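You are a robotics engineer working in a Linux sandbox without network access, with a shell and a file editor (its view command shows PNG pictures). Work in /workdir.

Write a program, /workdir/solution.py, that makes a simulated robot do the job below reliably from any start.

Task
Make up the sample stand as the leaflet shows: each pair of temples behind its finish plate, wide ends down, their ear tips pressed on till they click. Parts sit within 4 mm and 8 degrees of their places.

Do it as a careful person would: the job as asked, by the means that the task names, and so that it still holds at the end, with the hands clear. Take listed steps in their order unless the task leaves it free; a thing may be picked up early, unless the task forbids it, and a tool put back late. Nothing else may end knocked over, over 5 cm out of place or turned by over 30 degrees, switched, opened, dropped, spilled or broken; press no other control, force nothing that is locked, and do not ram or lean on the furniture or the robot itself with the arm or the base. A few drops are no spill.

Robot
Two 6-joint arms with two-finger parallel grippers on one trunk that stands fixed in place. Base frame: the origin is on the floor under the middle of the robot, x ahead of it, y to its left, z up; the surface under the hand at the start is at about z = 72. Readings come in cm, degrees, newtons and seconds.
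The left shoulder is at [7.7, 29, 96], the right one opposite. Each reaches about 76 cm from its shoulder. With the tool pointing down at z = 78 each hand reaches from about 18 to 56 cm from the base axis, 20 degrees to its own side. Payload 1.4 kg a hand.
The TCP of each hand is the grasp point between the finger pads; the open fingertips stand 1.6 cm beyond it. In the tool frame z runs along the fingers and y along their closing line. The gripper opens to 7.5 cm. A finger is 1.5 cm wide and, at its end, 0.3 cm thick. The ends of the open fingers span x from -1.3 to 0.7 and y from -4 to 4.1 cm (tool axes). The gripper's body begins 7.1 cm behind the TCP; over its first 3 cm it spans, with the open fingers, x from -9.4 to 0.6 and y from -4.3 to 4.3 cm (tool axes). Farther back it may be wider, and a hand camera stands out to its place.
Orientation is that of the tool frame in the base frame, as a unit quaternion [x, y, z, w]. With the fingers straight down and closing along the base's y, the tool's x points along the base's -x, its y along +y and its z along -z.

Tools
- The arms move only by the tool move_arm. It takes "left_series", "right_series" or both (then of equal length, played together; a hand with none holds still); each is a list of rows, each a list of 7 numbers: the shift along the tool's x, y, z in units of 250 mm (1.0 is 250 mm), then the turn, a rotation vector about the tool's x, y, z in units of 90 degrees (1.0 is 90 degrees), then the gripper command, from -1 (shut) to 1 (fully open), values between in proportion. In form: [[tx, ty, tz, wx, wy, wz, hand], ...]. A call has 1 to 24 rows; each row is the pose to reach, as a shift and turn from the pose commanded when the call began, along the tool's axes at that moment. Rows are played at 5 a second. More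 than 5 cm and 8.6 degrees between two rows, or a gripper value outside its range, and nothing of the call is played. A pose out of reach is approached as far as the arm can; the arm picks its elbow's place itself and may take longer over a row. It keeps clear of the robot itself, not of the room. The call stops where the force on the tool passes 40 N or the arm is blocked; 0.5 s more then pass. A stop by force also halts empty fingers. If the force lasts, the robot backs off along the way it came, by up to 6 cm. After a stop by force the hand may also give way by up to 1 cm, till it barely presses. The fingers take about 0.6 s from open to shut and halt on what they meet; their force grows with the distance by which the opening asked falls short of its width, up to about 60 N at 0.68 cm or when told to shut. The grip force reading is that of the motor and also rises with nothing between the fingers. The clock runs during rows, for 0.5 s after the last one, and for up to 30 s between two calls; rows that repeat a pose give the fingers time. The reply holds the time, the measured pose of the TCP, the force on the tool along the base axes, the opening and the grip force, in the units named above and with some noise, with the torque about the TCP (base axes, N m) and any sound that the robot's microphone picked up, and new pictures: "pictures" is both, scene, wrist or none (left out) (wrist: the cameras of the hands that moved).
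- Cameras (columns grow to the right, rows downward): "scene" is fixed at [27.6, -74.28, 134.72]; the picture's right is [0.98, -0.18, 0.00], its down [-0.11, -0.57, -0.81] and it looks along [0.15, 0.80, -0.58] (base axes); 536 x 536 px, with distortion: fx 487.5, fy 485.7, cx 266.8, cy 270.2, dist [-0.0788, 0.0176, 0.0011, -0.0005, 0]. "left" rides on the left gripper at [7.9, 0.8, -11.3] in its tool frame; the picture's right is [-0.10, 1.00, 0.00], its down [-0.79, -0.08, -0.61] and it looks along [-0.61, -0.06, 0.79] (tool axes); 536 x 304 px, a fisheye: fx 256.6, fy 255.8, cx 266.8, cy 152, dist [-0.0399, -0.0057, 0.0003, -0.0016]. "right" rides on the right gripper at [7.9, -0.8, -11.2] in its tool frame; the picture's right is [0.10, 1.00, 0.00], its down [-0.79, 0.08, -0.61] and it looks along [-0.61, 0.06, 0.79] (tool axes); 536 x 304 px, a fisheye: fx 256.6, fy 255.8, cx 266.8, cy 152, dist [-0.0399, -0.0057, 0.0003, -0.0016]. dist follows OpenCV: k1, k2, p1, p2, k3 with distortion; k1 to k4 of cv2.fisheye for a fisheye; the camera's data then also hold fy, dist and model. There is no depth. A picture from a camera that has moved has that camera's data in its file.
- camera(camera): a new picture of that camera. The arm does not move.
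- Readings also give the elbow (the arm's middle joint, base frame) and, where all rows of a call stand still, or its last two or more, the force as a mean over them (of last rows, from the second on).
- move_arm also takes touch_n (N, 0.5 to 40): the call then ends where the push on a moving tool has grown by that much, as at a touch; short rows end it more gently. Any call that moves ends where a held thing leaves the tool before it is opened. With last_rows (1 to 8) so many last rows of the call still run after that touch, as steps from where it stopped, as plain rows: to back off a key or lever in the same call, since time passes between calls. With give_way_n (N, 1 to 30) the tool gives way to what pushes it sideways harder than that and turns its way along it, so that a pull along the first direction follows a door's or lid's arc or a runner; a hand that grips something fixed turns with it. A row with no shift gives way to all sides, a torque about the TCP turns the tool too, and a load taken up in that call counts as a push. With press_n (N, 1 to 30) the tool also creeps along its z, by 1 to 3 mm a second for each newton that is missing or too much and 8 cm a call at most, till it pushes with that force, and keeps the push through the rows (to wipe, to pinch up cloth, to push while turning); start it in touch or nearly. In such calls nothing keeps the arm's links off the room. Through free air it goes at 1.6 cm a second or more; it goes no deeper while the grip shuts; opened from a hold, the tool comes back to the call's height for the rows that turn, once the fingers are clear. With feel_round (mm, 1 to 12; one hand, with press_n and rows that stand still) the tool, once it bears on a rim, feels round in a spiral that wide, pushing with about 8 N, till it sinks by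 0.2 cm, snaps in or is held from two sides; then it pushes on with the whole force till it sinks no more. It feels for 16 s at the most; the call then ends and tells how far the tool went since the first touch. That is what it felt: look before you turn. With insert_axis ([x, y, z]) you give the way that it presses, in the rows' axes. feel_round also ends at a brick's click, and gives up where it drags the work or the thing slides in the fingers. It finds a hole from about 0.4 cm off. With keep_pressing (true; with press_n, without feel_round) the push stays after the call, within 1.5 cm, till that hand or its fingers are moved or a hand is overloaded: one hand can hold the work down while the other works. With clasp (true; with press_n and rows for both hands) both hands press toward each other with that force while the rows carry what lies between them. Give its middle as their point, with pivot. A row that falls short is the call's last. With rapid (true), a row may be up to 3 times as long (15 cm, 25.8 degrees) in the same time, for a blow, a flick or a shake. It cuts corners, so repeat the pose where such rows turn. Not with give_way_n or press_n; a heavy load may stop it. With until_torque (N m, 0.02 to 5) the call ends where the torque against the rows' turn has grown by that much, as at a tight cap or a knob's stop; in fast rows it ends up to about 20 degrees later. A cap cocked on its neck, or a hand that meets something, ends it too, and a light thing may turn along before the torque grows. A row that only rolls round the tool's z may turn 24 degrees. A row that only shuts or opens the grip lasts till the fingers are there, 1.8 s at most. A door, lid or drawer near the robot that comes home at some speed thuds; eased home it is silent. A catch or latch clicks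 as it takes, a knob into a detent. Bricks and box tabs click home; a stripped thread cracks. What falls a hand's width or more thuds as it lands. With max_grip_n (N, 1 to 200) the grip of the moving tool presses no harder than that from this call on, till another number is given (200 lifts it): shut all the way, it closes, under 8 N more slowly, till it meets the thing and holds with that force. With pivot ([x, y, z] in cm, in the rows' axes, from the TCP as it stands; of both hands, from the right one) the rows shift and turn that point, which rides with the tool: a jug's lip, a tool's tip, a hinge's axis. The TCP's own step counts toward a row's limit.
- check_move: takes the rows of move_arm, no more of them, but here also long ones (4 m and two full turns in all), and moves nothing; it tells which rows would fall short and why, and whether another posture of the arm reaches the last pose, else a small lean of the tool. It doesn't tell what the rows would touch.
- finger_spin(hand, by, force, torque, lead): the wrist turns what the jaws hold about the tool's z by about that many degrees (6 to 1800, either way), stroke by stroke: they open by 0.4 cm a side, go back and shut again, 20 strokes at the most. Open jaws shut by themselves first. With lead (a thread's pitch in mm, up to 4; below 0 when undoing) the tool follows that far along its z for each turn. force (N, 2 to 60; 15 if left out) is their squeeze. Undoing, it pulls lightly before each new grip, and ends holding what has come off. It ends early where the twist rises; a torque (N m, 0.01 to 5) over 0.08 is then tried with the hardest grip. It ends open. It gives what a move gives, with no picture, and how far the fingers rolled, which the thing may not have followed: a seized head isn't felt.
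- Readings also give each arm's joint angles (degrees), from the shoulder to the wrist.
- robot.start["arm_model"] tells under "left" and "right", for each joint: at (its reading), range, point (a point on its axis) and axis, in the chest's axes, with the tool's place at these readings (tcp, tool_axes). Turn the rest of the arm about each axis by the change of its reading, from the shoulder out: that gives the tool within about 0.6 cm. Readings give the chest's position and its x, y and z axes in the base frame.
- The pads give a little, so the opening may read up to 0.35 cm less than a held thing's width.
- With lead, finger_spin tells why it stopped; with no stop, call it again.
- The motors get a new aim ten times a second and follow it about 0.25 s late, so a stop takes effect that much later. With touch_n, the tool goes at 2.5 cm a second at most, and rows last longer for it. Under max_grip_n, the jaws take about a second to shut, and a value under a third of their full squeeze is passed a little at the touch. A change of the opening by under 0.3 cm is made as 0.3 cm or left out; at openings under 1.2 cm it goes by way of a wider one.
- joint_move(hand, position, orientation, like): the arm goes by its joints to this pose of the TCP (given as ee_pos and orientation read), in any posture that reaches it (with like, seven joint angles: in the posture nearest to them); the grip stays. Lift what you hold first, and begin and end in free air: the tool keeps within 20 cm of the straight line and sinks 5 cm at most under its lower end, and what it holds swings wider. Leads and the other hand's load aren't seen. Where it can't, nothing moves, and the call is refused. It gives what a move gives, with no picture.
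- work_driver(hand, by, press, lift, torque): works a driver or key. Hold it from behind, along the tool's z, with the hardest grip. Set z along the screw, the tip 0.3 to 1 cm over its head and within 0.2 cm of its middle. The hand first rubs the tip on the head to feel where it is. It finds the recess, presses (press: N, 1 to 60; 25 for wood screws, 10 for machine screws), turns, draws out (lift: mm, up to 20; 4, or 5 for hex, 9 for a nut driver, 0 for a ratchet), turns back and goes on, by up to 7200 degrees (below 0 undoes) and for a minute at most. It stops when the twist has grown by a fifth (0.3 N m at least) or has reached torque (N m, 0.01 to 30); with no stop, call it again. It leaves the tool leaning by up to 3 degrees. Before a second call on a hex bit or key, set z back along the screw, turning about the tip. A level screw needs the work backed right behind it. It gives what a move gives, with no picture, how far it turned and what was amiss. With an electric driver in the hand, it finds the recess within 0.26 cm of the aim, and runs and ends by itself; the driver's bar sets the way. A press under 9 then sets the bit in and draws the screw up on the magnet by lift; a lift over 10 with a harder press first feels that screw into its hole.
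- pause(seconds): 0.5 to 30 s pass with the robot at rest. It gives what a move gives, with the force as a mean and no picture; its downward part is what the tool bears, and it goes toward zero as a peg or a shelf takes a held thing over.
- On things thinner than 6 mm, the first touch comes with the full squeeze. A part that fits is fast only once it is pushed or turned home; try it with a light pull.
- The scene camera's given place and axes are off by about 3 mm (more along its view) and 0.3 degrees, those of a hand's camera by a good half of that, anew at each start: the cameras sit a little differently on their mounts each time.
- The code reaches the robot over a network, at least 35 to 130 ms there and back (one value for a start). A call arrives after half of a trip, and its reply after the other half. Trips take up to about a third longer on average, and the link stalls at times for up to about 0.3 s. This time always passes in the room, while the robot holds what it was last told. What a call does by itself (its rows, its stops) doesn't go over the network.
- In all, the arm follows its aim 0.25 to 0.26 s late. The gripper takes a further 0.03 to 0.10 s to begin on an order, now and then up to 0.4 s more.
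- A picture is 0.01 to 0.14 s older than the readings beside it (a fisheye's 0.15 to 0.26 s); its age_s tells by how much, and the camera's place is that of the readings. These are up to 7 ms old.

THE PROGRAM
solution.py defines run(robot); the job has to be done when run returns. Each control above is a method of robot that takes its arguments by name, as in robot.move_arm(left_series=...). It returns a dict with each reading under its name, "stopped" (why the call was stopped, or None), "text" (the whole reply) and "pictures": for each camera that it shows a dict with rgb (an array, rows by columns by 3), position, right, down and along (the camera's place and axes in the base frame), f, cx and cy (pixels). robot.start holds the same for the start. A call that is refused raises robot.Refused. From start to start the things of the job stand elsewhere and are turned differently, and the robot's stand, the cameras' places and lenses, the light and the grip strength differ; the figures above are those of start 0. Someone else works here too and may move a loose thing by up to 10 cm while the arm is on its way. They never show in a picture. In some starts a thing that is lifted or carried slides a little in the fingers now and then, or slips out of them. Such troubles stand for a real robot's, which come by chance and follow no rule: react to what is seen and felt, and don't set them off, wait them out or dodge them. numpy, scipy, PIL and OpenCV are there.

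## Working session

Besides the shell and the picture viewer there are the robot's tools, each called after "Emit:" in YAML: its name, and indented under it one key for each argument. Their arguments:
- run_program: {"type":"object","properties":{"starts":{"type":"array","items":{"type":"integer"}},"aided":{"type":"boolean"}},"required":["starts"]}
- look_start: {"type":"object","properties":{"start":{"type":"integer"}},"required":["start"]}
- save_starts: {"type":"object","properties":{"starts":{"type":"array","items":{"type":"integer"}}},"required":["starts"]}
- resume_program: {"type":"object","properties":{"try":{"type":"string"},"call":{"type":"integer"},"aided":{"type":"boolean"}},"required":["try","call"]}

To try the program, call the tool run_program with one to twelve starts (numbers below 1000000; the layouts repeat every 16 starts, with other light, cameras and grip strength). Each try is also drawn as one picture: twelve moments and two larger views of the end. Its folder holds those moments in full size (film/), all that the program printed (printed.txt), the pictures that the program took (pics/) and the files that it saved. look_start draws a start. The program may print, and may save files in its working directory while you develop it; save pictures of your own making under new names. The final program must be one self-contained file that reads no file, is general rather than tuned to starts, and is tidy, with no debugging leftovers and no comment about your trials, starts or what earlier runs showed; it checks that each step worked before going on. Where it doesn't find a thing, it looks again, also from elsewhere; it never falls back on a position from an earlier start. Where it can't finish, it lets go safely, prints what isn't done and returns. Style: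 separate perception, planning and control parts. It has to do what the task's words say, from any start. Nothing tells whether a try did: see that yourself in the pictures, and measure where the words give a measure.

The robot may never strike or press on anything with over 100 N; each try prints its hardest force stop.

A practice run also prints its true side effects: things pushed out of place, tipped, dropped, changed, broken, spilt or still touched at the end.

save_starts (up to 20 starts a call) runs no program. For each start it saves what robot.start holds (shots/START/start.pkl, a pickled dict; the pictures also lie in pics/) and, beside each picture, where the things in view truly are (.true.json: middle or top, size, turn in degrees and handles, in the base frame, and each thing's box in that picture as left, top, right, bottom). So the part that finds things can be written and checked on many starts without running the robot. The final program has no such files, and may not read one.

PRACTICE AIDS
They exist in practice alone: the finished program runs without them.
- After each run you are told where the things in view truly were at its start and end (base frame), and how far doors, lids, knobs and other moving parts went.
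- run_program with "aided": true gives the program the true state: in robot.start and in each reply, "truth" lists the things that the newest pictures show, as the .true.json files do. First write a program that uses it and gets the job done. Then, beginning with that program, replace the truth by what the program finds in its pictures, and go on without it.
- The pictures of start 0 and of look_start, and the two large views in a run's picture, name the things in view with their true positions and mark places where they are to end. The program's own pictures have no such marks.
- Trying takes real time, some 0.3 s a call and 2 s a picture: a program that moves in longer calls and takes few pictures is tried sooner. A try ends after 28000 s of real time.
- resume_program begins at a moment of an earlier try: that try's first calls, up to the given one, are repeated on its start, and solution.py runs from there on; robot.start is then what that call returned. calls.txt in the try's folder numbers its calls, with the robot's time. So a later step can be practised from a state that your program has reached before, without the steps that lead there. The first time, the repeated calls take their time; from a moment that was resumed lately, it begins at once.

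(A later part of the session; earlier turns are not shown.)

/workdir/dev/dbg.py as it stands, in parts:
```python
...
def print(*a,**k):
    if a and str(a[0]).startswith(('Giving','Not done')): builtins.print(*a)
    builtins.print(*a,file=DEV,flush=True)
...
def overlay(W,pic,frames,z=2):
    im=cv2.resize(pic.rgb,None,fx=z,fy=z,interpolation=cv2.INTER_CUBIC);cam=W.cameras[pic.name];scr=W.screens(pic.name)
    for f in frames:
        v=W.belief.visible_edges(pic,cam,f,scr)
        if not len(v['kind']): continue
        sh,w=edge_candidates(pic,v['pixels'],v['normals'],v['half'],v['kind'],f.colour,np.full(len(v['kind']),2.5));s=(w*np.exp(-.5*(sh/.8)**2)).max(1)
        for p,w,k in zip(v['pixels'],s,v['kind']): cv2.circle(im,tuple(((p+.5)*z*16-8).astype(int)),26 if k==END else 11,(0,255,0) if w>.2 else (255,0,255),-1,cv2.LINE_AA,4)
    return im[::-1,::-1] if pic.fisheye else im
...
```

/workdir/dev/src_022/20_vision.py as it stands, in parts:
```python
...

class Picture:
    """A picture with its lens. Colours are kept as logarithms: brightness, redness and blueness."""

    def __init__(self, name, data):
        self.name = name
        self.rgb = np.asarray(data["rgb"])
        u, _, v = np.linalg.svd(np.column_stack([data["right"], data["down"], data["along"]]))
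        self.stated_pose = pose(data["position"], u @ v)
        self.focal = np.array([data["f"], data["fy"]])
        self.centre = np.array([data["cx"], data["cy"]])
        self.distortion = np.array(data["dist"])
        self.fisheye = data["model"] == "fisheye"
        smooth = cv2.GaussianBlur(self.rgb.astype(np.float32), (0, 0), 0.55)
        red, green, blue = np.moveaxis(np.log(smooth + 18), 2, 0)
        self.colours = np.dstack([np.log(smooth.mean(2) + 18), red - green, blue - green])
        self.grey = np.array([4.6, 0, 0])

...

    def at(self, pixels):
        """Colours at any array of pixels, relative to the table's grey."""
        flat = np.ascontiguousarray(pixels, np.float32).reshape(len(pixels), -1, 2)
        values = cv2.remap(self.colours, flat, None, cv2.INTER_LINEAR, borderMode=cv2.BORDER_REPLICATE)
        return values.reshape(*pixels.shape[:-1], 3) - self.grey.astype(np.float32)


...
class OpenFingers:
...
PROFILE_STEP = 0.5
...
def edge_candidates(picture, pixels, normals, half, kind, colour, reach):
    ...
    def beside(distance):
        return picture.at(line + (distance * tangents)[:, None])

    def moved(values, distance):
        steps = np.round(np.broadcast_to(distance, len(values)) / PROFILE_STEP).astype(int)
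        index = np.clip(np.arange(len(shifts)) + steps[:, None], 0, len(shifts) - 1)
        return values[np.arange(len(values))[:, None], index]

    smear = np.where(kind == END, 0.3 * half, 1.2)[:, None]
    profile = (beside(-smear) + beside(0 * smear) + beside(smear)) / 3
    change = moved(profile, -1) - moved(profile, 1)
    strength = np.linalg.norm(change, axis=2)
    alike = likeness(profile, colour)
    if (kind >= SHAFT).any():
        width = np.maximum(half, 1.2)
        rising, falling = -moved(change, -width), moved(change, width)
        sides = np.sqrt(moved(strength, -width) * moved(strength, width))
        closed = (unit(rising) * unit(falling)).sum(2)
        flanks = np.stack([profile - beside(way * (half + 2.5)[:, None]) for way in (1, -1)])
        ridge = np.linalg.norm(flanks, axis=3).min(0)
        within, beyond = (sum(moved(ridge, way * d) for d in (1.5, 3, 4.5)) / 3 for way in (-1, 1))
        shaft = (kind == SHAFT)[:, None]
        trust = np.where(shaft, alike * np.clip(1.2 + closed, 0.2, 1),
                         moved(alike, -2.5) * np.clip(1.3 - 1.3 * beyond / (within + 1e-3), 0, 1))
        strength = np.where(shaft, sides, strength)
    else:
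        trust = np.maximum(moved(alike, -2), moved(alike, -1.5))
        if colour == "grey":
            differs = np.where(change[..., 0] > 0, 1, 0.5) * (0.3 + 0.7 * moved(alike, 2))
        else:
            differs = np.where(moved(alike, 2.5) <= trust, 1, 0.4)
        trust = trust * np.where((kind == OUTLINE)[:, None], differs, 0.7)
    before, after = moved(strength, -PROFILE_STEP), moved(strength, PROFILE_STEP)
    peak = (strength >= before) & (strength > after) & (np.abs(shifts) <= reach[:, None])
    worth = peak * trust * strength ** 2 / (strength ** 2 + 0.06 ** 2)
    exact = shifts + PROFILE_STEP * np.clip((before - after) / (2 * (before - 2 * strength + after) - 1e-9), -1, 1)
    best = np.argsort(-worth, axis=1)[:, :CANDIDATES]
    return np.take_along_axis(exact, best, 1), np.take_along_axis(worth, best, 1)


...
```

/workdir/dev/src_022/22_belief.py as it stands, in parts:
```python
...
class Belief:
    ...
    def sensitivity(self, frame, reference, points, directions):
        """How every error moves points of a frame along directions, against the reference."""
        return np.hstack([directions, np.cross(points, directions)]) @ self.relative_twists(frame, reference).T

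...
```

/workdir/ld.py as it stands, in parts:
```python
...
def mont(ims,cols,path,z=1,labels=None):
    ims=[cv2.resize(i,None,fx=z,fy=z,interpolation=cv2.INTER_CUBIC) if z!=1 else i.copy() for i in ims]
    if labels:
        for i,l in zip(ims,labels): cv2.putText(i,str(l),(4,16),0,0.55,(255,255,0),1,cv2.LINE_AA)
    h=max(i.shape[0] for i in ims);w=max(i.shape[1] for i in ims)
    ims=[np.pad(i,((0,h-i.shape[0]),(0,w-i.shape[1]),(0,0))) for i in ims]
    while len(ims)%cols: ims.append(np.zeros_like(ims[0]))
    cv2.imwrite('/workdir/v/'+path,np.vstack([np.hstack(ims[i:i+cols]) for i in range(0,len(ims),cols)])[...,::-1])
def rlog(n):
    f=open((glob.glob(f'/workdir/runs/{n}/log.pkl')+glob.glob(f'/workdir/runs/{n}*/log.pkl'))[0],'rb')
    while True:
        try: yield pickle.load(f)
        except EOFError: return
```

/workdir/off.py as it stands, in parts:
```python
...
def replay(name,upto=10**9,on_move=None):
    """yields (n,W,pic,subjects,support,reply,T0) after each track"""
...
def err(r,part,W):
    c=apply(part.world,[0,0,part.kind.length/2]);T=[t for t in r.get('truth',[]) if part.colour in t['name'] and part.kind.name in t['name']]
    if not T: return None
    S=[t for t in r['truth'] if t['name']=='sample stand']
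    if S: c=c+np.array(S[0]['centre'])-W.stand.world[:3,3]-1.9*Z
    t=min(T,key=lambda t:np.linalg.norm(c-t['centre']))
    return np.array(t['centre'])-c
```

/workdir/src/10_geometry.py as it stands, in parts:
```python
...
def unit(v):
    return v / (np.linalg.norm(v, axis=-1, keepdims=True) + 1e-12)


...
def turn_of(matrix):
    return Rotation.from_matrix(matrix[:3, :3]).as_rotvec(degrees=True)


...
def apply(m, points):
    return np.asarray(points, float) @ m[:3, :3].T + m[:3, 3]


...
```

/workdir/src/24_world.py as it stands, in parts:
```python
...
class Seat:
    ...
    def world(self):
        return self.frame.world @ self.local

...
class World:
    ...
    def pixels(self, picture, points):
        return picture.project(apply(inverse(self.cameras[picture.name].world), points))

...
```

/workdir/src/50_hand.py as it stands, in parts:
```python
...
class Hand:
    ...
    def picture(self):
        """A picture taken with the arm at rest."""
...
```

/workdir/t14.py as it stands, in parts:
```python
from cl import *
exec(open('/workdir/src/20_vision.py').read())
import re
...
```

View /workdir/v/a.png

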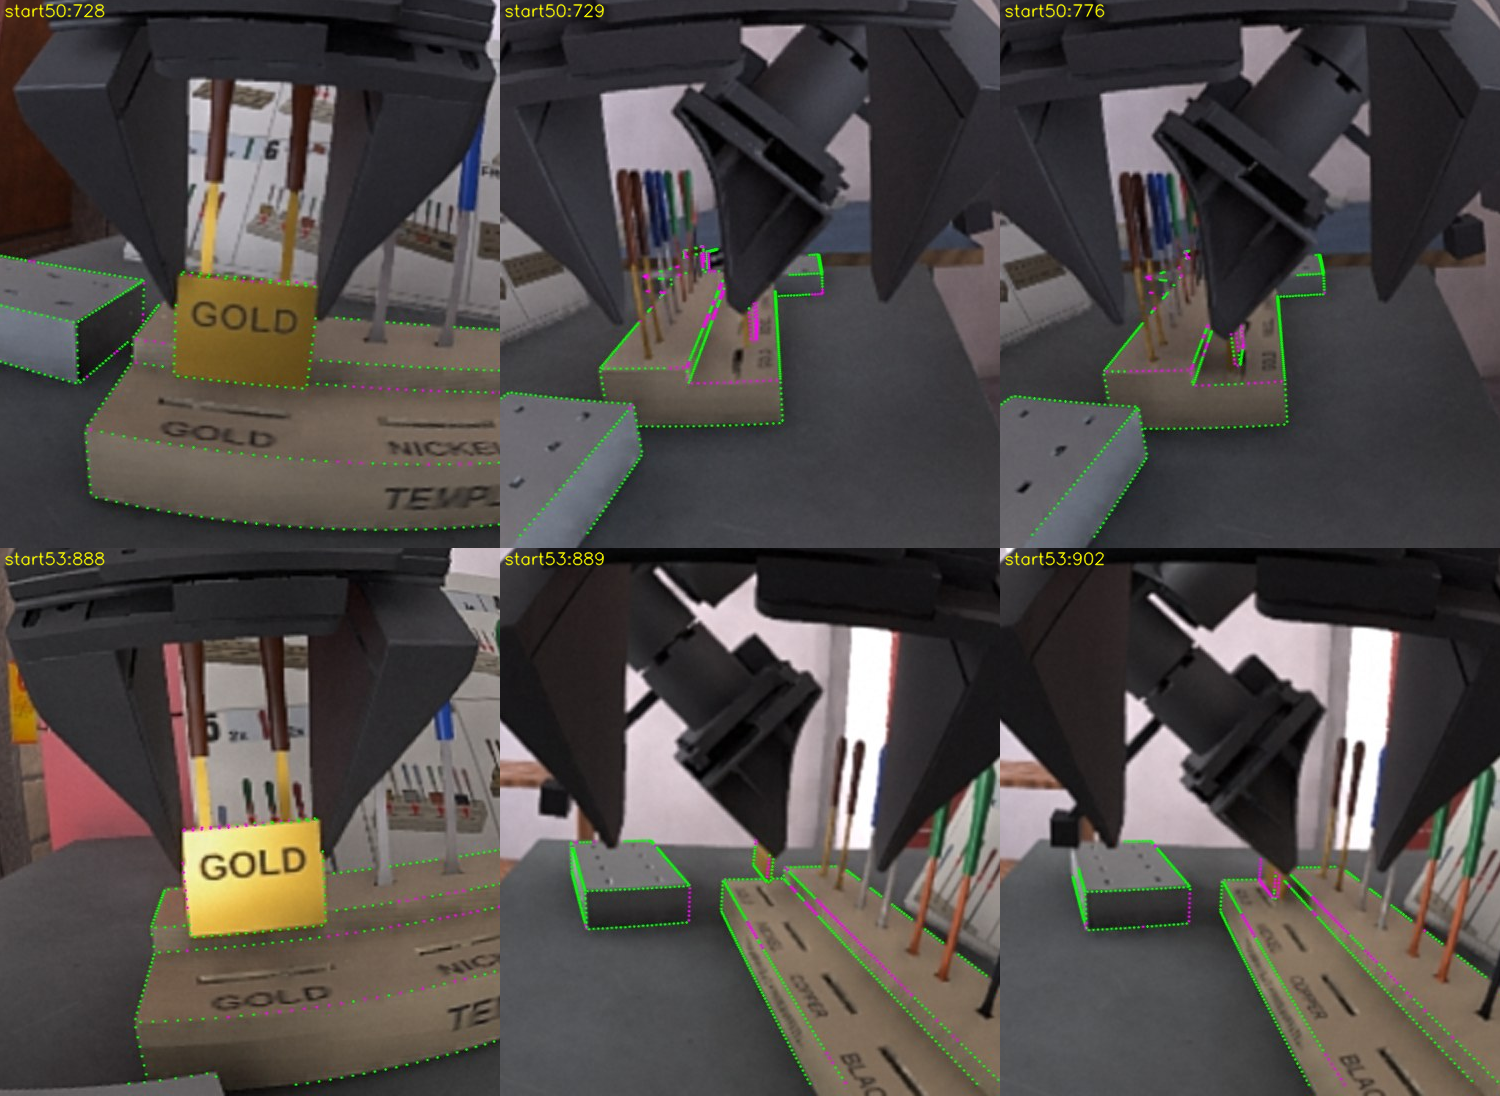

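```bash
cd /workdir; cat off.py ld.py lib.py; for s in 48 49 54 59 56 58; do echo == $s; grep -v '^  [0-9]' runs/026_start$s/dev.txt | cut -c1-170 | grep -v '^   q\|^   hover' | tail -32; done
```

```text
"""offline replay of the filter events of a run"""
import os;os.environ['OMP_NUM_THREADS']='1';os.environ['OPENBLAS_NUM_THREADS']='1'
import glob,sys,pickle,time
from ld import *
for _f in sorted(glob.glob('/workdir/src/*.py'))+['/workdir/dev/layouts.py']: exec(compile(open(_f).read(),_f,'exec'))
_s=open('/workdir/dev/dbg.py').read();exec(_s[_s.index('def overlay'):_s.index('REC=None')])
def replay(name,upto=10**9,on_move=None):
    """yields (n,W,pic,subjects,support,reply,T0) after each track"""
    W=World();F=W.belief.frames;pic=None;last=None;n=-1;arms={}
    class R: pass
    def dec(x):
        if x[0]=='F': return F[x[1]]
        if x[0]=='S':
            for s in W.seats:
                if s.frame is F[x[2]] and np.allclose(s.local[:2,3],x[3][:2]): return s
            return Seat(TIP,F[x[2]],x[3],x[4],x[5])
        return {'P':lambda:pic,'W':lambda:W,'B':lambda:W.belief,'L':lambda:[dec(y) for y in x[1]],'V':lambda:x[1]}[x[0]]()
    for e in rlog(name):
        if e['call']!='event':
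            n+=1;last=e['r']
            if n>upto: return
            if n==0: R.start=last;arms={h:Arm(R,W,h) for h in SIDES}
            for h in SIDES:
                if h+'_series' in e['kw'] or e['kw'].get('hand')==h:
                    arms[h].take_in(last)
                    if on_move: on_move(n,h,W,e)
            continue
        for f,k in zip(W.fixtures,e['known']): f.known=k
        a=[dec(x) for x in e['a']]
        if e['name']=='receive': pic=W.receive(a[1],last['pictures'][a[1]]);continue
        fn=getattr(globals()[e['cls']],e['name']) if e['cls'] else globals()[e['name']]
        T0=W.tools[pic.name].world if pic else None
        try: r=fn(*a,**e['k'])
        except Trouble as t: r=t
        if e['name']=='track': yield n,W,pic,(a[2] if len(a)>2 else []),r,last,T0
def err(r,part,W):
    c=apply(part.world,[0,0,part.kind.length/2]);T=[t for t in r.get('truth',[]) if part.colour in t['name'] and part.kind.name in t['name']]
    if not T: return None
    S=[t for t in r['truth'] if t['name']=='sample stand']
    if S: c=c+np.array(S[0]['centre'])-W.stand.world[:3,3]-1.9*Z
    t=min(T,key=lambda t:np.linalg.norm(c-t['centre']))
    return np.array(t['centre'])-c
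import pickle,numpy as np,cv2,glob
np.set_printoptions(precision=2,suppress=True,linewidth=200)
def log(n):
    return pickle.load(open((glob.glob(f'/workdir/runs/{n}/log.pkl')+glob.glob(f'/workdir/runs/{n}*/log.pkl'))[0],'rb'))
def pics(L):
    return [(e['tag'],c,p,e) for e in L for c,p in (e['r'].get('pictures') or {}).items()]
def mont(ims,cols,path,z=1,labels=None):
    ims=[cv2.resize(i,None,fx=z,fy=z,interpolation=cv2.INTER_CUBIC) if z!=1 else i.copy() for i in ims]
    if labels:
        for i,l in zip(ims,labels): cv2.putText(i,str(l),(4,16),0,0.55,(255,255,0),1,cv2.LINE_AA)
    h=max(i.shape[0] for i in ims);w=max(i.shape[1] for i in ims)
    ims=[np.pad(i,((0,h-i.shape[0]),(0,w-i.shape[1]),(0,0))) for i in ims]
    while len(ims)%cols: ims.append(np.zeros_like(ims[0]))
    cv2.imwrite('/workdir/v/'+path,np.vstack([np.hstack(ims[i:i+cols]) for i in range(0,len(ims),cols)])[...,::-1])
def rlog(n):
    f=open((glob.glob(f'/workdir/runs/{n}/log.pkl')+glob.glob(f'/workdir/runs/{n}*/log.pkl'))[0],'rb')
    while True:
        try: yield pickle.load(f)
        except EOFError: return
import glob
from ld import *
for _f in sorted(glob.glob('/workdir/src/*.py'))+['/workdir/dev/dbg.py','/workdir/dev/layouts.py']: exec(compile(open(_f).read(),_f,'exec'))
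== 48
[4 4s] locate left stand True [ 51.3    1.86 -89.89]
[4 4s] locate left temple rack True [ 44.49  27.35 -71.87]
[4 4s] locate left ear tip rack False 
[4 4s] locate left plate rack True [ 55.14 -25.77 -88.17]
[4 4s] locate left leaflet True [ 65.52  -5.26 -88.98]
[6 14s] locate right stand True [ 53.09   1.94 -86.07]
[6 14s] locate right ear tip rack False 
[8 18s] locate right ear tip rack False 
[10 23s] locate left ear tip rack False 
[12 27s] locate right ear tip rack True [ 37.72 -24.02 -56.23]
[15 36s] inspected temple rack [ 44.25  27.67 -66.49] nickel nickel black gold copper black copper gold
[17 39s] inspected ear tip rack [ 37.98 -24.05 -56.01] green blue brown green red brown blue red
[19 43s] inspected plate rack [ 59.21 -24.66 -83.98] nickel gold black copper
[22 50s] inspected stand [ 53.37   2.35 -85.07] 
[25 59s] inspected stand [ 53.46   2.41 -85.14] 
[25 59s] PICK nickel temple left hand, yaw 90, pitch 32, depth 4.2
Trying again: the nickel temple is not to be seen where it should be
[39 85s] PLACE nickel temple stand [-2.   2.6  2. ] nickel
Trying again: the nickel temple is not to be seen where it should be
[47 108s] PLACE nickel temple stand [-2.   2.6  2. ] nickel
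Trying again: the nickel temple is not to be seen where it should be
[54 118s] PLACE nickel temple stand [-2.   2.6  2. ] nickel
   dip True foot [-0.03 -0.19 -0.45]
Trying again: the nickel temple does not go home
Not done: nickel temple too many attempts failed
Giving up: too many attempts failed
[84 162s] END cpu 23
== 49
[4 4s] locate left stand True [ 47.87   8.45 -96.06]
[4 4s] locate left temple rack True [ 44.87  32.04 -77.9 ]
[4 4s] locate left ear tip rack True [ 33.75 -14.55 -96.52]
[4 4s] locate left plate rack True [ 53.04 -16.76 -56.12]
[4 4s] locate left leaflet False 
[8 12s] locate right stand True [ 48.08   7.99 -95.64]
[8 12s] locate right leaflet True [ 65.1   13.72 -92.09]
[14 25s] inspected temple rack [ 45.53  31.94 -77.64] nickel copper black gold gold black copper nickel
[16 28s] inspected ear tip rack [ 34.33 -14.62 -97.49] green blue brown green red brown blue red
[18 32s] inspected plate rack [ 53.53 -16.82 -56.46] nickel gold black copper
[21 38s] inspected stand [ 48.6    7.98 -96.09] 
[24 47s] inspected stand [ 48.64   7.97 -95.85] 
[24 47s] PICK nickel temple left hand, yaw 90, pitch 20, depth 2.6
[34 67s] picked w 0.19 off [-0.03  0.05  0.13] [-0.47 -2.57  0.71]
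[34 67s] PLACE nickel temple stand [-2.   2.6  2. ] nickel
   dip True foot [ 0.02 -0.03 -0.83]
   home foot [-0.01 -0.03 -1.78]
[69 112s] placed [ 0.66 -0.09  0.22] cpu 18
[69 112s] PICK nickel temple left hand, yaw 90, pitch 24, depth 2.6
Trying again: the nickel temple is not to be seen where it should be
[76 126s] PICK nickel temple left hand, yaw 90, pitch 24, depth 2.6
Trying again: the nickel temple is not to be seen where it should be
[83 138s] PICK nickel temple left hand, yaw 90, pitch 20, depth 2.6
Trying again: the nickel temple is not to be seen where it should be
[90 150s] PICK nickel temple left hand, yaw 90, pitch 20, depth 4.2
Trying again: the nickel temple is not to be seen where it should be
Not done: nickel temple too many attempts failed
Giving up: too many attempts failed
[98 170s] END cpu 28
== 54
   dip True foot [ 0.05 -0.03 -0.7 ]
   home foot [ 0.04 -0.04 -1.77]
[101 152s] placed [0.46 1.18 0.31] cpu 21
[101 152s] PICK nickel temple left hand, yaw 90, pitch 44, depth 5.2
[114 173s] picked w 0.32 off [-0.08 -0.04  0.01] [ 0.15 -0.53 -0.27]
[114 173s] PLACE nickel temple stand [-5.2  2.6  2. ] nickel
   dip True foot [ 0.1   0.08 -0.77]
   home foot [-0.   -0.01 -1.54]
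[146 212s] placed [ 0.06 -0.02 -0.22] cpu 28
[146 212s] PICK nickel temple left hand, yaw 90, pitch 28, depth 2.6
[157 231s] picked w 0.20 off [-0.15 -0.02 -0.07] [ 0.2  -0.32  0.15]
[157 231s] PLACE nickel temple stand [-2.   2.6  2. ] nickel
   dip True foot [ 0.08  0.1  -0.92]
   home foot [ 0.05  0.09 -1.64]
[179 258s] placed [-2.42  0.26  0.08] cpu 34
[179 258s] PICK black temple left hand, yaw 90, pitch 16, depth 5.2
[190 280s] picked w 0.32 off [-0.1  -0.03  0.08] [ 0.11 -2.55 -0.42]
[190 280s] PLACE black temple stand [12.4  2.6  2. ] black
   dip True foot [ 0.04 -0.05 -0.57]
   home foot [ 0.03 -0.05 -1.59]
[215 310s] placed [1.22 0.28 0.01] cpu 42
[215 310s] PICK black temple left hand, yaw 90, pitch 20, depth 2.6
Trying again: the black temple is not to be seen where it should be
[223 328s] PICK black temple left hand, yaw 90, pitch 24, depth 2.6
Trying again: the black temple is not to be seen where it should be
[229 338s] PICK black temple left hand, yaw 90, pitch 32, depth 4.2
Trying again: the black temple is not to be seen where it should be
[235 349s] PICK black temple left hand, yaw 90, pitch 28, depth 2.6
Trying again: the black temple is not to be seen where it should be
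Not done: black temple too many attempts failed
Giving up: too many attempts failed
[242 368s] END cpu 55
== 59
[4 4s] locate left stand True [ 43.64  -2.79 -81.22]
[4 4s] locate left temple rack False 
[4 4s] locate left ear tip rack False 
[4 4s] locate left plate rack False 
[4 4s] locate left leaflet True [ 59.82  -3.28 -83.95]
[6 12s] locate right stand True [ 43.4   -3.58 -83.59]
[6 12s] locate right temple rack False 
[6 12s] locate right ear tip rack False 
[6 12s] locate right plate rack True [ 45.5  -29.09 -91.82]
[8 18s] locate right temple rack False 
[8 18s] locate right ear tip rack False 
[10 23s] locate left temple rack True [  37.9    23.12 -100.52]
[10 23s] locate left ear tip rack False 
[12 29s] locate right ear tip rack True [ 27.87 -18.5  -60.94]
Trying again: the parts in the temple rack can't be made out
[18 40s] locate left temple rack False 
[20 44s] locate right temple rack False 
[22 48s] locate right temple rack False 
[24 52s] locate left temple rack True [  38.2    23.14 -101.14]
Trying again: the parts in the temple rack can't be made out
[30 62s] locate left temple rack False 
[32 67s] locate right temple rack False 
[34 71s] locate right temple rack False 
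[36 74s] locate left temple rack True [  38.22   23.15 -101.28]
Trying again: the parts in the temple rack can't be made out
[42 85s] locate left temple rack False 
[44 89s] locate right temple rack False 
[46 93s] locate right temple rack False 
[48 97s] locate left temple rack True [  38.21   23.15 -101.08]
Trying again: the parts in the temple rack can't be made out
Giving up: too many attempts failed
[52 111s] END cpu 31
== 56
[4 4s] locate left stand False 
[4 4s] locate left temple rack True [ 49.78  21.47 -84.78]
[4 4s] locate left ear tip rack False 
[4 4s] locate left plate rack False 
[4 4s] locate left leaflet False 
[6 13s] locate right temple rack False 
[8 17s] locate right temple rack False 
[10 21s] locate left stand False 
[10 21s] locate left ear tip rack False 
[10 21s] locate left plate rack False 
[10 21s] locate left leaflet False 
[12 28s] locate right temple rack False 
[14 32s] locate left stand True [ 62.34  -2.59 -84.79]
[14 32s] locate left ear tip rack False 
[14 32s] locate left plate rack False 
[14 32s] locate left leaflet False 
[16 39s] locate left ear tip rack False 
[16 39s] locate left plate rack False 
[16 39s] locate left leaflet False 
[16 39s] END cpu 19
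== 58
[4 5s] locate left stand True [ 46.08   6.44 -47.98]
[4 5s] locate left temple rack False 
[4 5s] locate left ear tip rack True [  38.77  -17.84 -118.9 ]
[4 5s] locate left plate rack True [ 55.17 -16.58 -88.66]
[4 5s] locate left leaflet True [ 64.31   2.8  -87.69]
[10 16s] locate right stand True [ 47.57   6.67 -47.37]
[10 16s] locate right temple rack False 
[14 22s] locate right temple rack False 
[16 26s] locate left temple rack False 
[18 31s] locate right temple rack False 
[20 36s] locate left temple rack False 
[22 40s] locate left temple rack False 
[22 40s] END cpu 14
```

```bash
cd /workdir; ls runs/026_start48/o*.jpg | head -20 | xargs -n1 basename | tr '\n' ' '; grep -n '^  ' runs/026_start48/dev.txt | head -14 | cut -c1-170;  grep -A12 '^\[69 112s\] PICK' runs/026_start49/dev.txt | cut -c1-170; grep -A8 '^\[215 310s\] PICK' runs/026_start54/dev.txt | cut -c1-170; grep inspected runs/026_start5[04]/dev.txt; ls runs/026_start59/*.jpg | xargs -n1 basename | tr '\n' ' '
```

```text
o0006.jpg o0008.jpg o0010.jpg o0012.jpg o0015.jpg o0017.jpg o0019.jpg o0022.jpg o0025.jpg o0028.jpg o0030.jpg o0032.jpg o0035.jpg o0043.jpg o0050.jpg o0057.jpg o0058.jpg o0060.jpg o0061.jpg o0065.jpg 7:  6 r sta 68,65/510 tem 56,46/180 pla 57,55/154 | mv [-0.6 -0.9 -2. ]  
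9:  8 r sta 63,59/407 tem 43,30/65 pla 60,40/125 | mv [ 2.2 -3.4 -2. ]  
11:  10 l sta 55,47/308 tem 73,72/127 pla 33,28/157 | mv [ 0.9 -0.3  2.1]  
13:  12 r sta 60,59/308 tem 56,48/187 pla 62,47/135 | mv [1.1 0.1 0.5]  
15:  15 l sta 48,48/475 tem 55,45/182 pla 41,43/79 | mv [-8.8 -1.2 -2.6]  
17:  17 r sta 65,59/252 tem 46,41/180 ear 68,64/140 pla 65,58/65 | mv [-0.1 -0.7 -2.2]  
19:  19 r sta 60,58/440 pla 75,68/131 | mv [-1.8 -0.2 -0.3]  
21:  22 l sta 57,54/373 ear 32,28/166 | mv [-2.1  3.3  0.4]  
23:  25 r sta 64,61/368 tem 54,42/181 pla 61,57/51 | mv [-0.   1.9 -1.1]  
26:  28 l sta 51,51/199 tem 88,87/38 | mv [ 4.  -3.1  2.1] 21/12 60/15 88/19 T-e [ 11.6 -37.6   0. ] tilt 2(1) z 73.2
27:  30 l sta 52,52/202 tem 89,87/41 | mv [ 0.2 -0.5 -0.3] 13/10 67/18 89/22 T-e [ 11.3 -37.    0. ] tilt 2(2) z 73.2
28:  32 l sta 36,33/175 tem 75,65/96 | mv [ 0.9  0.  -0.4] - T-e [ 11.  -36.9   0. ] tilt 2(2) z 73.2
29:  35 l sta 48,47/188 tem 88,85/51 | mv [-0.4 -0.2 -0. ] 0/20 T-e [ 11.5 -36.5 -40.5] tilt 2(1) z 73.2
32:  43 l sta 68,64/204 pla 43,38/89 | mv [2.1 2.3 0.9] 0/37 T-e [-196.8  -64.   -44.5] tilt 2(1) z 73.2
[69 112s] PICK nickel temple left hand, yaw 90, pitch 24, depth 2.6
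  72 l sta 54,41/236 tem 90,89/48 | mv [ 0.6 -1.   2.3] 2/24 96/16 90/17 T-e [-2.1 -5.7  0.1] tilt 2(5) z 73.2
Trying again: the nickel temple is not to be seen where it should be
[76 126s] PICK nickel temple left hand, yaw 90, pitch 24, depth 2.6
  79 l sta 54,45/237 tem 90,90/49 | mv [0.4 0.3 0.1] 4/24 94/16 91/19 T-e [-2.1 -5.8  0.2] tilt 2(5) z 73.2
Trying again: the nickel temple is not to be seen where it should be
[83 138s] PICK nickel temple left hand, yaw 90, pitch 20, depth 2.6
  86 l sta 55,53/263 tem 89,88/53 | mv [-0.  -1.5  0. ] 3/28 95/19 90/22 T-e [-2.6 -5.6  0.1] tilt 2(5) z 73.2
Trying again: the nickel temple is not to be seen where it should be
[90 150s] PICK nickel temple left hand, yaw 90, pitch 20, depth 4.2
  93 l sta 55,53/266 tem 89,88/54 | mv [ 0.2 -1.5  0.5] 5/27 94/18 93/23 T-e [-2.8 -5.6  0.2] tilt 2(5) z 73.2
Trying again: the nickel temple is not to be seen where it should be
Not done: nickel temple too many attempts failed
[215 310s] PICK black temple left hand, yaw 90, pitch 20, depth 2.6
  219 l sta 66,63/267 tem 70,58/135 pla 33,39/48 | mv [-0.1 -3.5  5.1] 1/33 94/33 93/33 T-e [ 0.5 -9.3  0.9] tilt 2(10) z 73.2
Trying again: the black temple is not to be seen where it should be
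[223 328s] PICK black temple left hand, yaw 90, pitch 24, depth 2.6
  226 l sta 65,63/243 tem 74,62/108 pla 33,41/29 | mv [0.4 1.6 0.1] 1/33 93/33 93/33 T-e [ 0.7 -8.8  0.9] tilt 2(10) z 73.2
Trying again: the black temple is not to be seen where it should be
[229 338s] PICK black temple left hand, yaw 90, pitch 32, depth 4.2
  232 l sta 63,60/225 tem 78,70/93 pla 31,31/19 | mv [ 0.1  0.4 -0.2] 1/33 91/33 89/33 T-e [ 0.8 -8.5  0.9] tilt 2(10) z 73.2
Trying again: the black temple is not to be seen where it should be
runs/026_start50/dev.txt:[16 39s] inspected temple rack [ 49.21  27.   -84.74] nickel copper black gold gold black copper nickel
runs/026_start50/dev.txt:[18 43s] inspected ear tip rack [ 45.38 -22.37 -81.67] green blue brown green red brown blue red
runs/026_start50/dev.txt:[20 46s] inspected plate rack [  58.66  -23.32 -108.6 ] nickel gold black copper
runs/026_start50/dev.txt:[22 51s] inspected stand [ 47.33   1.9  -77.65] 
runs/026_start50/dev.txt:[25 60s] inspected stand [ 47.34   1.89 -77.59] 
runs/026_start54/dev.txt:[8 19s] inspected temple rack [ 49.64  23.98 -94.14] nickel copper black gold gold black copper nickel
runs/026_start54/dev.txt:[10 22s] inspected ear tip rack [ 37.55 -17.35 -78.39] green blue brown green red brown blue red
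runs/026_start54/dev.txt:[12 25s] inspected plate rack [ 51.19 -18.78 -90.07] nickel gold black copper
runs/026_start54/dev.txt:[14 30s] inspected stand [ 41.55   1.35 162.79] 
runs/026_start54/dev.txt:[17 38s] inspected stand [ 41.54   1.38 162.77] 
o0006.jpg o0008.jpg o0010.jpg o0012.jpg o0018.jpg o0020.jpg o0022.jpg o0024.jpg o0030.jpg o0032.jpg o0034.jpg o0036.jpg o0042.jpg o0044.jpg o0046.jpg o0048.jpg 
```

```bash
cd /workdir; cat > t22.py <<'E'
from ld import *
import sys
# t22.py run:n,n -> raw pictures (rotated) v/a.png
ims=[];lab=[]
for a in sys.argv[1:]:
    r,ns=a.split(':');ns=[int(x) for x in ns.split(',')];n=-1
    for e in rlog(r):
        if e['call']=='event': continue
        n+=1
        if n in ns:
            for c,p in (e['r'].get('pictures') or {}).items():
                ims.append(np.ascontiguousarray(np.array(p['rgb'])[::-1,::-1]));lab.append(r[-7:]+':%d'%n)
        if n>=max(ns): break
mont(ims,2,'a.png',1.5,lab)
E
python t22.py 026_start48:15,28 026_start49:72 026_start54:219 026_start59:15,16,17 026_start58:4,16
```

```text
(no output)
```

View /workdir/v/a.png

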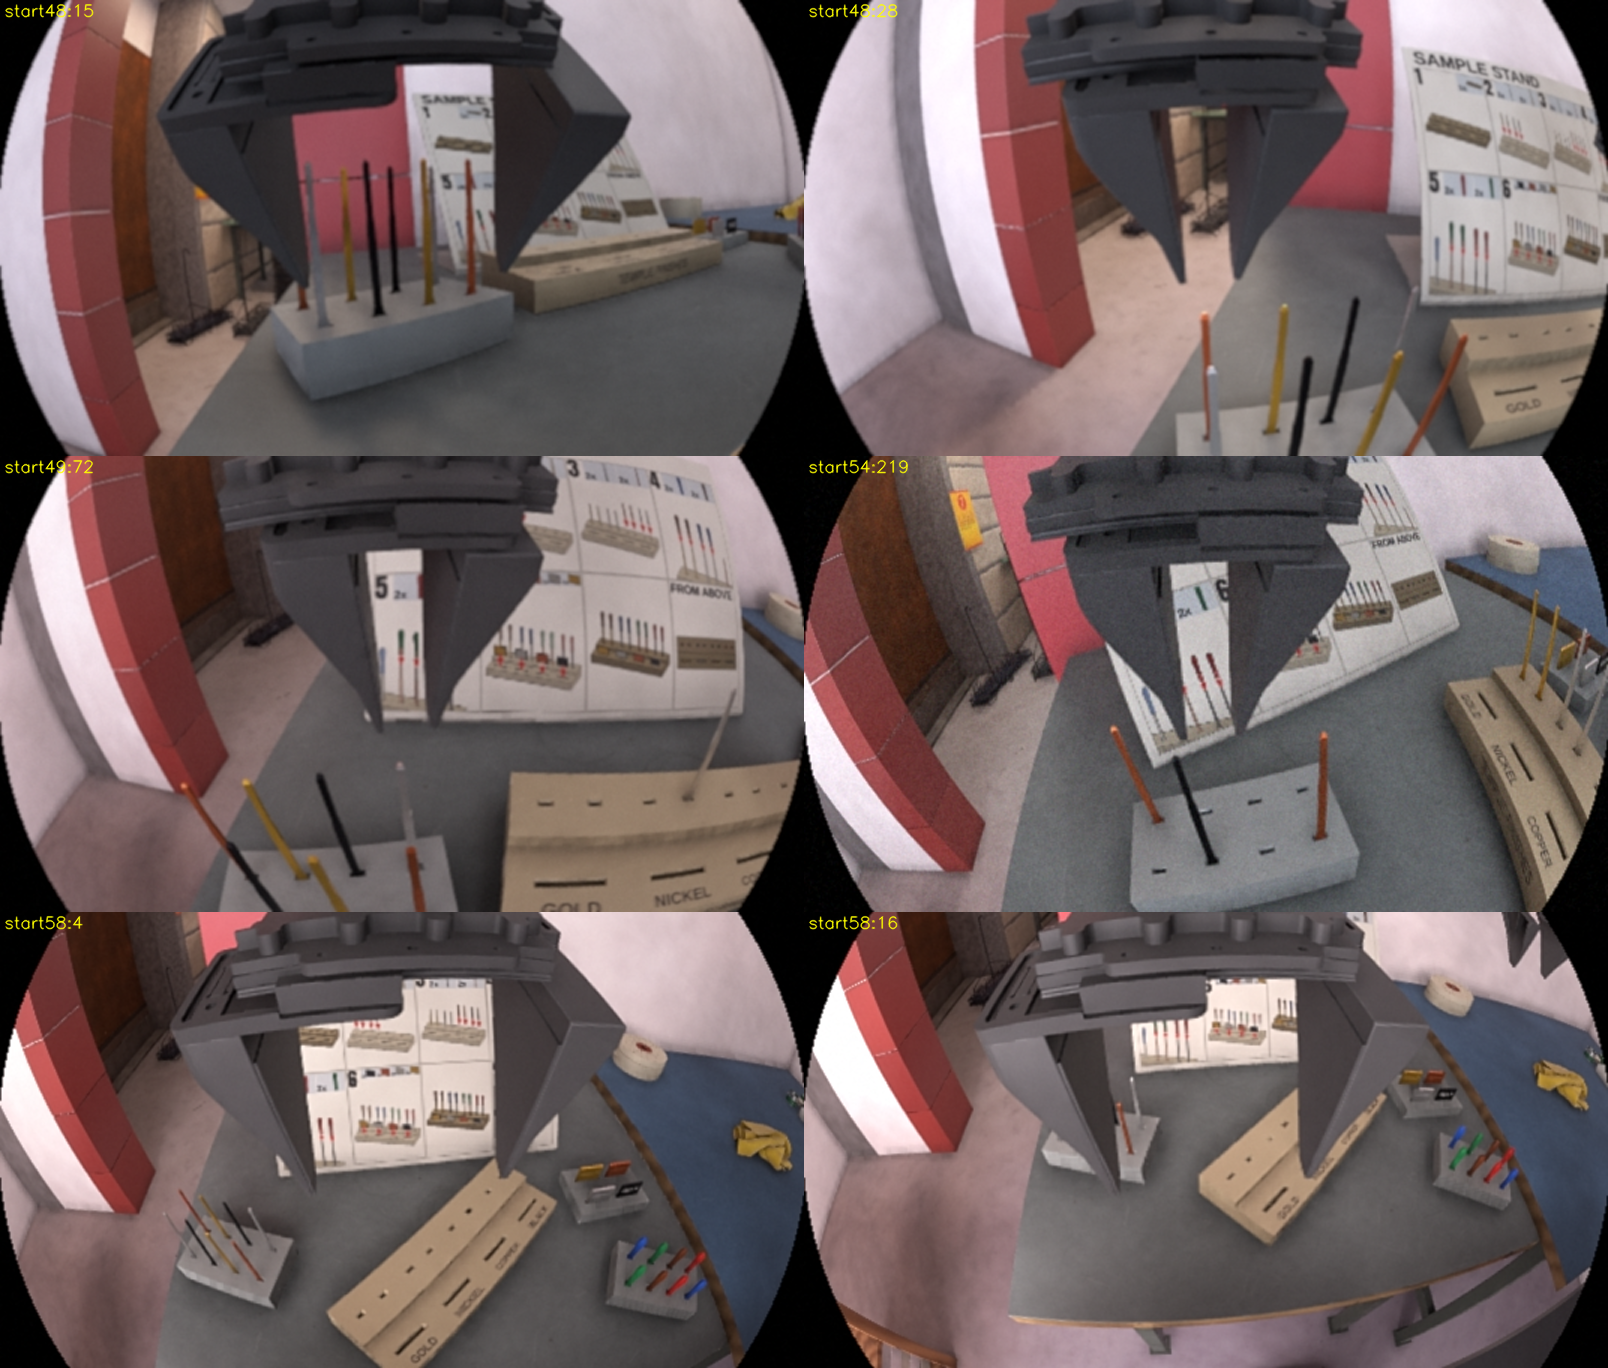

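```bash
cd /workdir; cp -r src dev/src_026; cat > t23.py <<'E'
from off import *
import collections
# stats of T-e for held parts near their seat, by kind, after helper look
name=sys.argv[1];S=collections.defaultdict(list);prev=None;sup=collections.defaultdict(list)
for n,W,pic,subj,r,last,T0 in replay(name,int(sys.argv[2]) if len(sys.argv)>2 else 10**9):
    if isinstance(r,dict):
        for f in W.fixtures:
            if f in r and r[f].count>100: sup[f.name[:4]].append(r[f].mean)
    if not subj or not isinstance(subj[0],Part): continue
    p=subj[0]
    if p.seat is None and p.parent.side!=pic.name:
        e=err(last,p,W)
        if e is not None: S[p.kind.name[:3]+' '+p.colour].append(np.r_[10*e@W.stand.world[:3,:3],100*r[p].mean if isinstance(r,dict) and p in r else 0])
print(name,{k:round(float(np.mean(v)),2) for k,v in sup.items()})
for k,v in S.items(): v=np.array(v);print('  %-12s n%3d mean %s rms %s'%(k,len(v),v.mean(0).round(1),np.sqrt((v[:,:3]**2).mean(0)).round(1)))
E
time (python t23.py 026_start50 850 > /tmp/a50 & python t23.py 026_start53 960 > /tmp/a53; wait); cat /tmp/a50 /tmp/a53
```

```text
026_start50 {'stan': 0.6, 'temp': 0.61, 'ear ': 0.65, 'plat': 0.55}
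  tem nickel   n 11 mean [-0.5 -1.2  0.4 63.1] rms [0.7 1.3 1.1]
  tem gold     n 13 mean [-0.7 -0.5  0.2 77.1] rms [0.8 0.7 0.7]
  tem black    n 10 mean [-0.1 -0.8 -0.3 68.7] rms [0.5 1.1 0.5]
  tem copper   n 11 mean [ 0.  -1.7 -0.6 87.3] rms [0.3 1.8 0.7]
  ear brown    n 12 mean [-0.   1.1 -0.1 80.7] rms [0.4 1.1 0.4]
  ear blue     n 11 mean [-17.6   7.2 -16.3  85.7] rms [23.4  8.7 23.3]
  pla gold     n 21 mean [-2.4  3.6 -2.1 22.3] rms [2.4 3.6 2.1]
026_start53 {'temp': 0.63, 'ear ': 0.64, 'stan': 0.53, 'plat': 0.45}
  tem nickel   n 13 mean [-0.2 -0.7 -1.6 40.6] rms [0.5 0.9 1.9]
  tem gold     n 14 mean [-0.4 -1.  -0.7 83.2] rms [0.5 1.1 1.5]
  tem black    n 10 mean [ 0.2 -1.3 -0.4 64.4] rms [0.6 1.4 0.6]
  tem copper   n 11 mean [-0.1 -0.4 -0.6 86.7] rms [0.4 0.8 0.7]
  ear brown    n 25 mean [-1.2 -0.4 -0.6 55.6] rms [1.2 0.9 0.8]
  ear blue     n 12 mean [-13.9   2.8 -10.9  56. ] rms [20.8  4.3 18.6]
  pla gold     n 21 mean [-1.7  3.2 -1.6 31.1] rms [1.7 4.4 1.9]
real	0m53.058s
user	1m41.254s
sys	0m0.547s
```

```bash
cd /workdir; python - <<'E'
import re
p='src/20_vision.py';s=open(p).read()
s=s.replace('''    """A picture with its lens. Colours are kept as logarithms: brightness, redness and blueness."""
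''','''    """A picture with its lens. Colours are given as logarithms: brightness, redness and blueness."""
''')
s=s.replace('''        smooth = cv2.GaussianBlur(self.rgb.astype(np.float32), (0, 0), 0.55)
        red, green, blue = np.moveaxis(np.log(smooth + 18), 2, 0)
        self.colours = np.dstack([np.log(smooth.mean(2) + 18), red - green, blue - green])
''','''        self.smooth = cv2.GaussianBlur(self.rgb.astype(np.float32), (0, 0), 0.55)
''')
s=s.replace('''    def at(self, pixels):
        """Colours at any array of pixels, relative to the table's grey."""
        flat = np.ascontiguousarray(pixels, np.float32).reshape(len(pixels), -1, 2)
        values = cv2.remap(self.colours, flat, None, cv2.INTER_LINEAR, borderMode=cv2.BORDER_REPLICATE)
        return values.reshape(*pixels.shape[:-1], 3) - self.grey.astype(np.float32)
''','''    def rgb_at(self, pixels):
        flat = np.ascontiguousarray(pixels, np.float32).reshape(len(pixels), -1, 2)
        values = cv2.remap(self.smooth, flat, None, cv2.INTER_LINEAR, borderMode=cv2.BORDER_REPLICATE)
        return values.reshape(*pixels.shape[:-1], 3)

    def colours_of(self, rgb):
        """Colours relative to the table's grey."""
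        colours = np.log(rgb + 18) @ OPPONENTS
        colours[..., 0] = np.log(rgb @ OPPONENTS[:, 0] + 18)
        return colours - self.grey.astype(np.float32)

    def at(self, pixels):
        return self.colours_of(self.rgb_at(pixels))
''')
s=s.replace('''

class Picture:''','''OPPONENTS = np.array([[1 / 3, 1, 0], [1 / 3, -1, -1], [1 / 3, 0, 1]], np.float32)


class Picture:''',1)
s=s.replace('''        return picture.at(line + (distance * tangents)[:, None])
''','''        return picture.rgb_at(line + (distance * tangents)[:, None])
''')
s=s.replace('''    profile = (beside(-smear) + beside(0 * smear) + beside(smear)) / 3
    change = moved(profile, -1) - moved(profile, 1)
    strength = np.linalg.norm(change, axis=2)
''','''    rgb = (beside(-smear) + beside(0 * smear) + beside(smear)) / 3
    profile = picture.colours_of(rgb)
    change = moved(profile, -1) - moved(profile, 1)
    strength = np.linalg.norm(change, axis=2)
    slope = np.linalg.norm((moved(rgb, -1) - moved(rgb, 1)) @ OPPONENTS, axis=2)  # logarithms would shift edges to the dark
''')
s=s.replace('''        sides = np.sqrt(moved(strength, -width) * moved(strength, width))
''','')
s=s.replace("profile - beside(way * (half + 2.5)[:, None]) for","profile - picture.colours_of(beside(way * (half + 2.5)[:, None])) for")
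s=s.replace('''        strength = np.where(shaft, sides, strength)
''','''        strength, slope = (np.where(shaft, np.sqrt(moved(one, -width) * moved(one, width)), one) for one in (strength, slope))
''')
s=s.replace('''    before, after = moved(strength, -PROFILE_STEP), moved(strength, PROFILE_STEP)
    peak = (strength >= before) & (strength > after) &''','''    before, after = moved(slope, -PROFILE_STEP), moved(slope, PROFILE_STEP)
    peak = (slope >= before) & (slope > after) &''')
s=s.replace("(2 * (before - 2 * strength + after) - 1e-9)","(2 * (before - 2 * slope + after) - 1e-9)")
open(p,'w').write(s)
p='t23.py';s=open(p).read();s=s.replace("if e is not None:","if e is not None and np.linalg.norm(e)<1.2:");open(p,'w').write(s)
E
time (python t23.py 026_start50 850 > /tmp/a50 & python t23.py 026_start53 960 > /tmp/a53; wait); cat /tmp/a50 /tmp/a53
```

```text
026_start50 {'stan': 0.6, 'temp': 0.61, 'ear ': 0.66, 'plat': 0.56}
  tem nickel   n 11 mean [-0.6 -1.2  0.2 63. ] rms [0.7 1.3 1.1]
  tem gold     n 13 mean [-0.7 -0.7 -0.4 76.1] rms [0.7 0.9 0.6]
  tem black    n 10 mean [-0.2 -0.5 -0.  67.6] rms [0.5 0.9 0.4]
  tem copper   n 11 mean [-0.1 -1.2 -0.5 87.4] rms [0.3 1.3 0.7]
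  ear brown    n 12 mean [-1.   0.3  0.  76.7] rms [1.5 0.6 0.5]
  ear blue     n  5 mean [-1.1  1.4 -0.5 82.9] rms [1.2 1.5 0.6]
  pla gold     n 21 mean [-2.3  4.2 -2.7 19.8] rms [2.3 4.2 2.7]
026_start53 {'temp': 0.63, 'ear ': 0.64, 'stan': 0.53, 'plat': 0.46}
  tem nickel   n 13 mean [-0.3 -0.1 -1.8 42.5] rms [0.6 0.6 2.1]
  tem gold     n 14 mean [-0.4 -0.7 -0.8 78. ] rms [0.5 0.8 1.5]
  tem black    n 10 mean [ 0.1 -1.3 -0.3 64.3] rms [0.5 1.3 0.6]
  tem copper   n 11 mean [-0.  -0.3 -0.7 87.1] rms [0.4 0.5 0.7]
  ear brown    n 25 mean [-1.2 -0.4 -0.5 52.2] rms [1.5 0.9 0.7]
  ear blue     n  7 mean [-0.9  0.2 -0.  61.4] rms [1.  0.4 0.6]
  pla gold     n 21 mean [-2.4  0.6 -1.4 61.2] rms [2.5 1.4 1.6]
real	0m59.504s
user	1m50.387s
sys	0m1.608s
```

```bash
cd /workdir; cat > t24.py <<'E'
from off import *
name=sys.argv[1];ns=[int(x) for x in sys.argv[2].split(',')];ims=[];lab=[];R=int(sys.argv[3]) if len(sys.argv)>3 else 50
for n,W,pic,subj,r,last,T0 in replay(name,max(ns)):
    if n in ns:
        p=subj[0];z=500//(2*R);im=overlay(W,pic,[p,W.stand,*subj[1:]],z)[::-1,::-1]
        c=W.pixels(pic,apply(p.world,[[0,0,min(p.kind.length/2,1.6)]]))[0].astype(int);im=np.pad(im,((R*z,R*z),(R*z,R*z),(0,0)))
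        ims.append(np.ascontiguousarray(im[c[1]*z:(c[1]+2*R)*z,c[0]*z:(c[0]+2*R)*z][::-1,::-1]));lab.append(n)
        eye=W.cameras[pic.name].world[:3,3];s=unit(p.world[:3,3]-eye)
        m=W.belief.sensitivity(p,W.cameras[pic.name],p.world[None,:3,3],s[None]);e=err(last,p,W)
        print(n,pic.name,'dist %.1f'%np.linalg.norm(p.world[:3,3]-eye),'sd along sight %.2f'%np.sqrt(m@W.belief.covariance@m.T)[0,0],'err along',None if e is None else round(e@s,2),'local',p.local[:3,3],turn_of(p.local),'offs',W.tools[pic.name].offsets)
mont(ims,3,'a.png',1,lab)
E
python t24.py 026_start50 707,712,717,720,728,729
```

```text
707 right dist 16.9 sd along sight 0.02 err along -0.13 local [-2.74  2.    1.16] [ 1.21 -0.02 -0.13] offs [-0.15  0.9  -1.02 -1.52 -0.78 -1.82]
712 right dist 15.9 sd along sight 0.02 err along -0.17 local [-2.73  2.    1.16] [ 1.28 -0.02 -0.14] offs [-0.21  0.82 -1.01 -1.32 -1.01 -1.83]
717 right dist 15.6 sd along sight 0.02 err along -0.17 local [-2.73  2.    1.15] [ 1.29 -0.02 -0.14] offs [-0.38  0.82 -1.04 -1.31 -1.   -1.84]
720 right dist 15.5 sd along sight 0.07 err along -0.19 local [2.04 0.03 3.03] [ 102.38 -102.8   -38.38] offs [-0.39  0.82 -1.02 -1.23 -1.02 -1.88]
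728 right dist 15.5 sd along sight 0.07 err along 0.57 local [2.05 0.04 3.02] [ 103.6  -102.99  -37.22] offs [ 0.14  0.34 -0.23 -0.44 -1.34 -1.71]
729 left dist 32.7 sd along sight 0.08 err along -0.16 local [2.06 0.04 3.  ] [ 103.65 -102.84  -37.38] offs [-1.69  1.08 -0.94  5.02 -1.27 -2.15]
```

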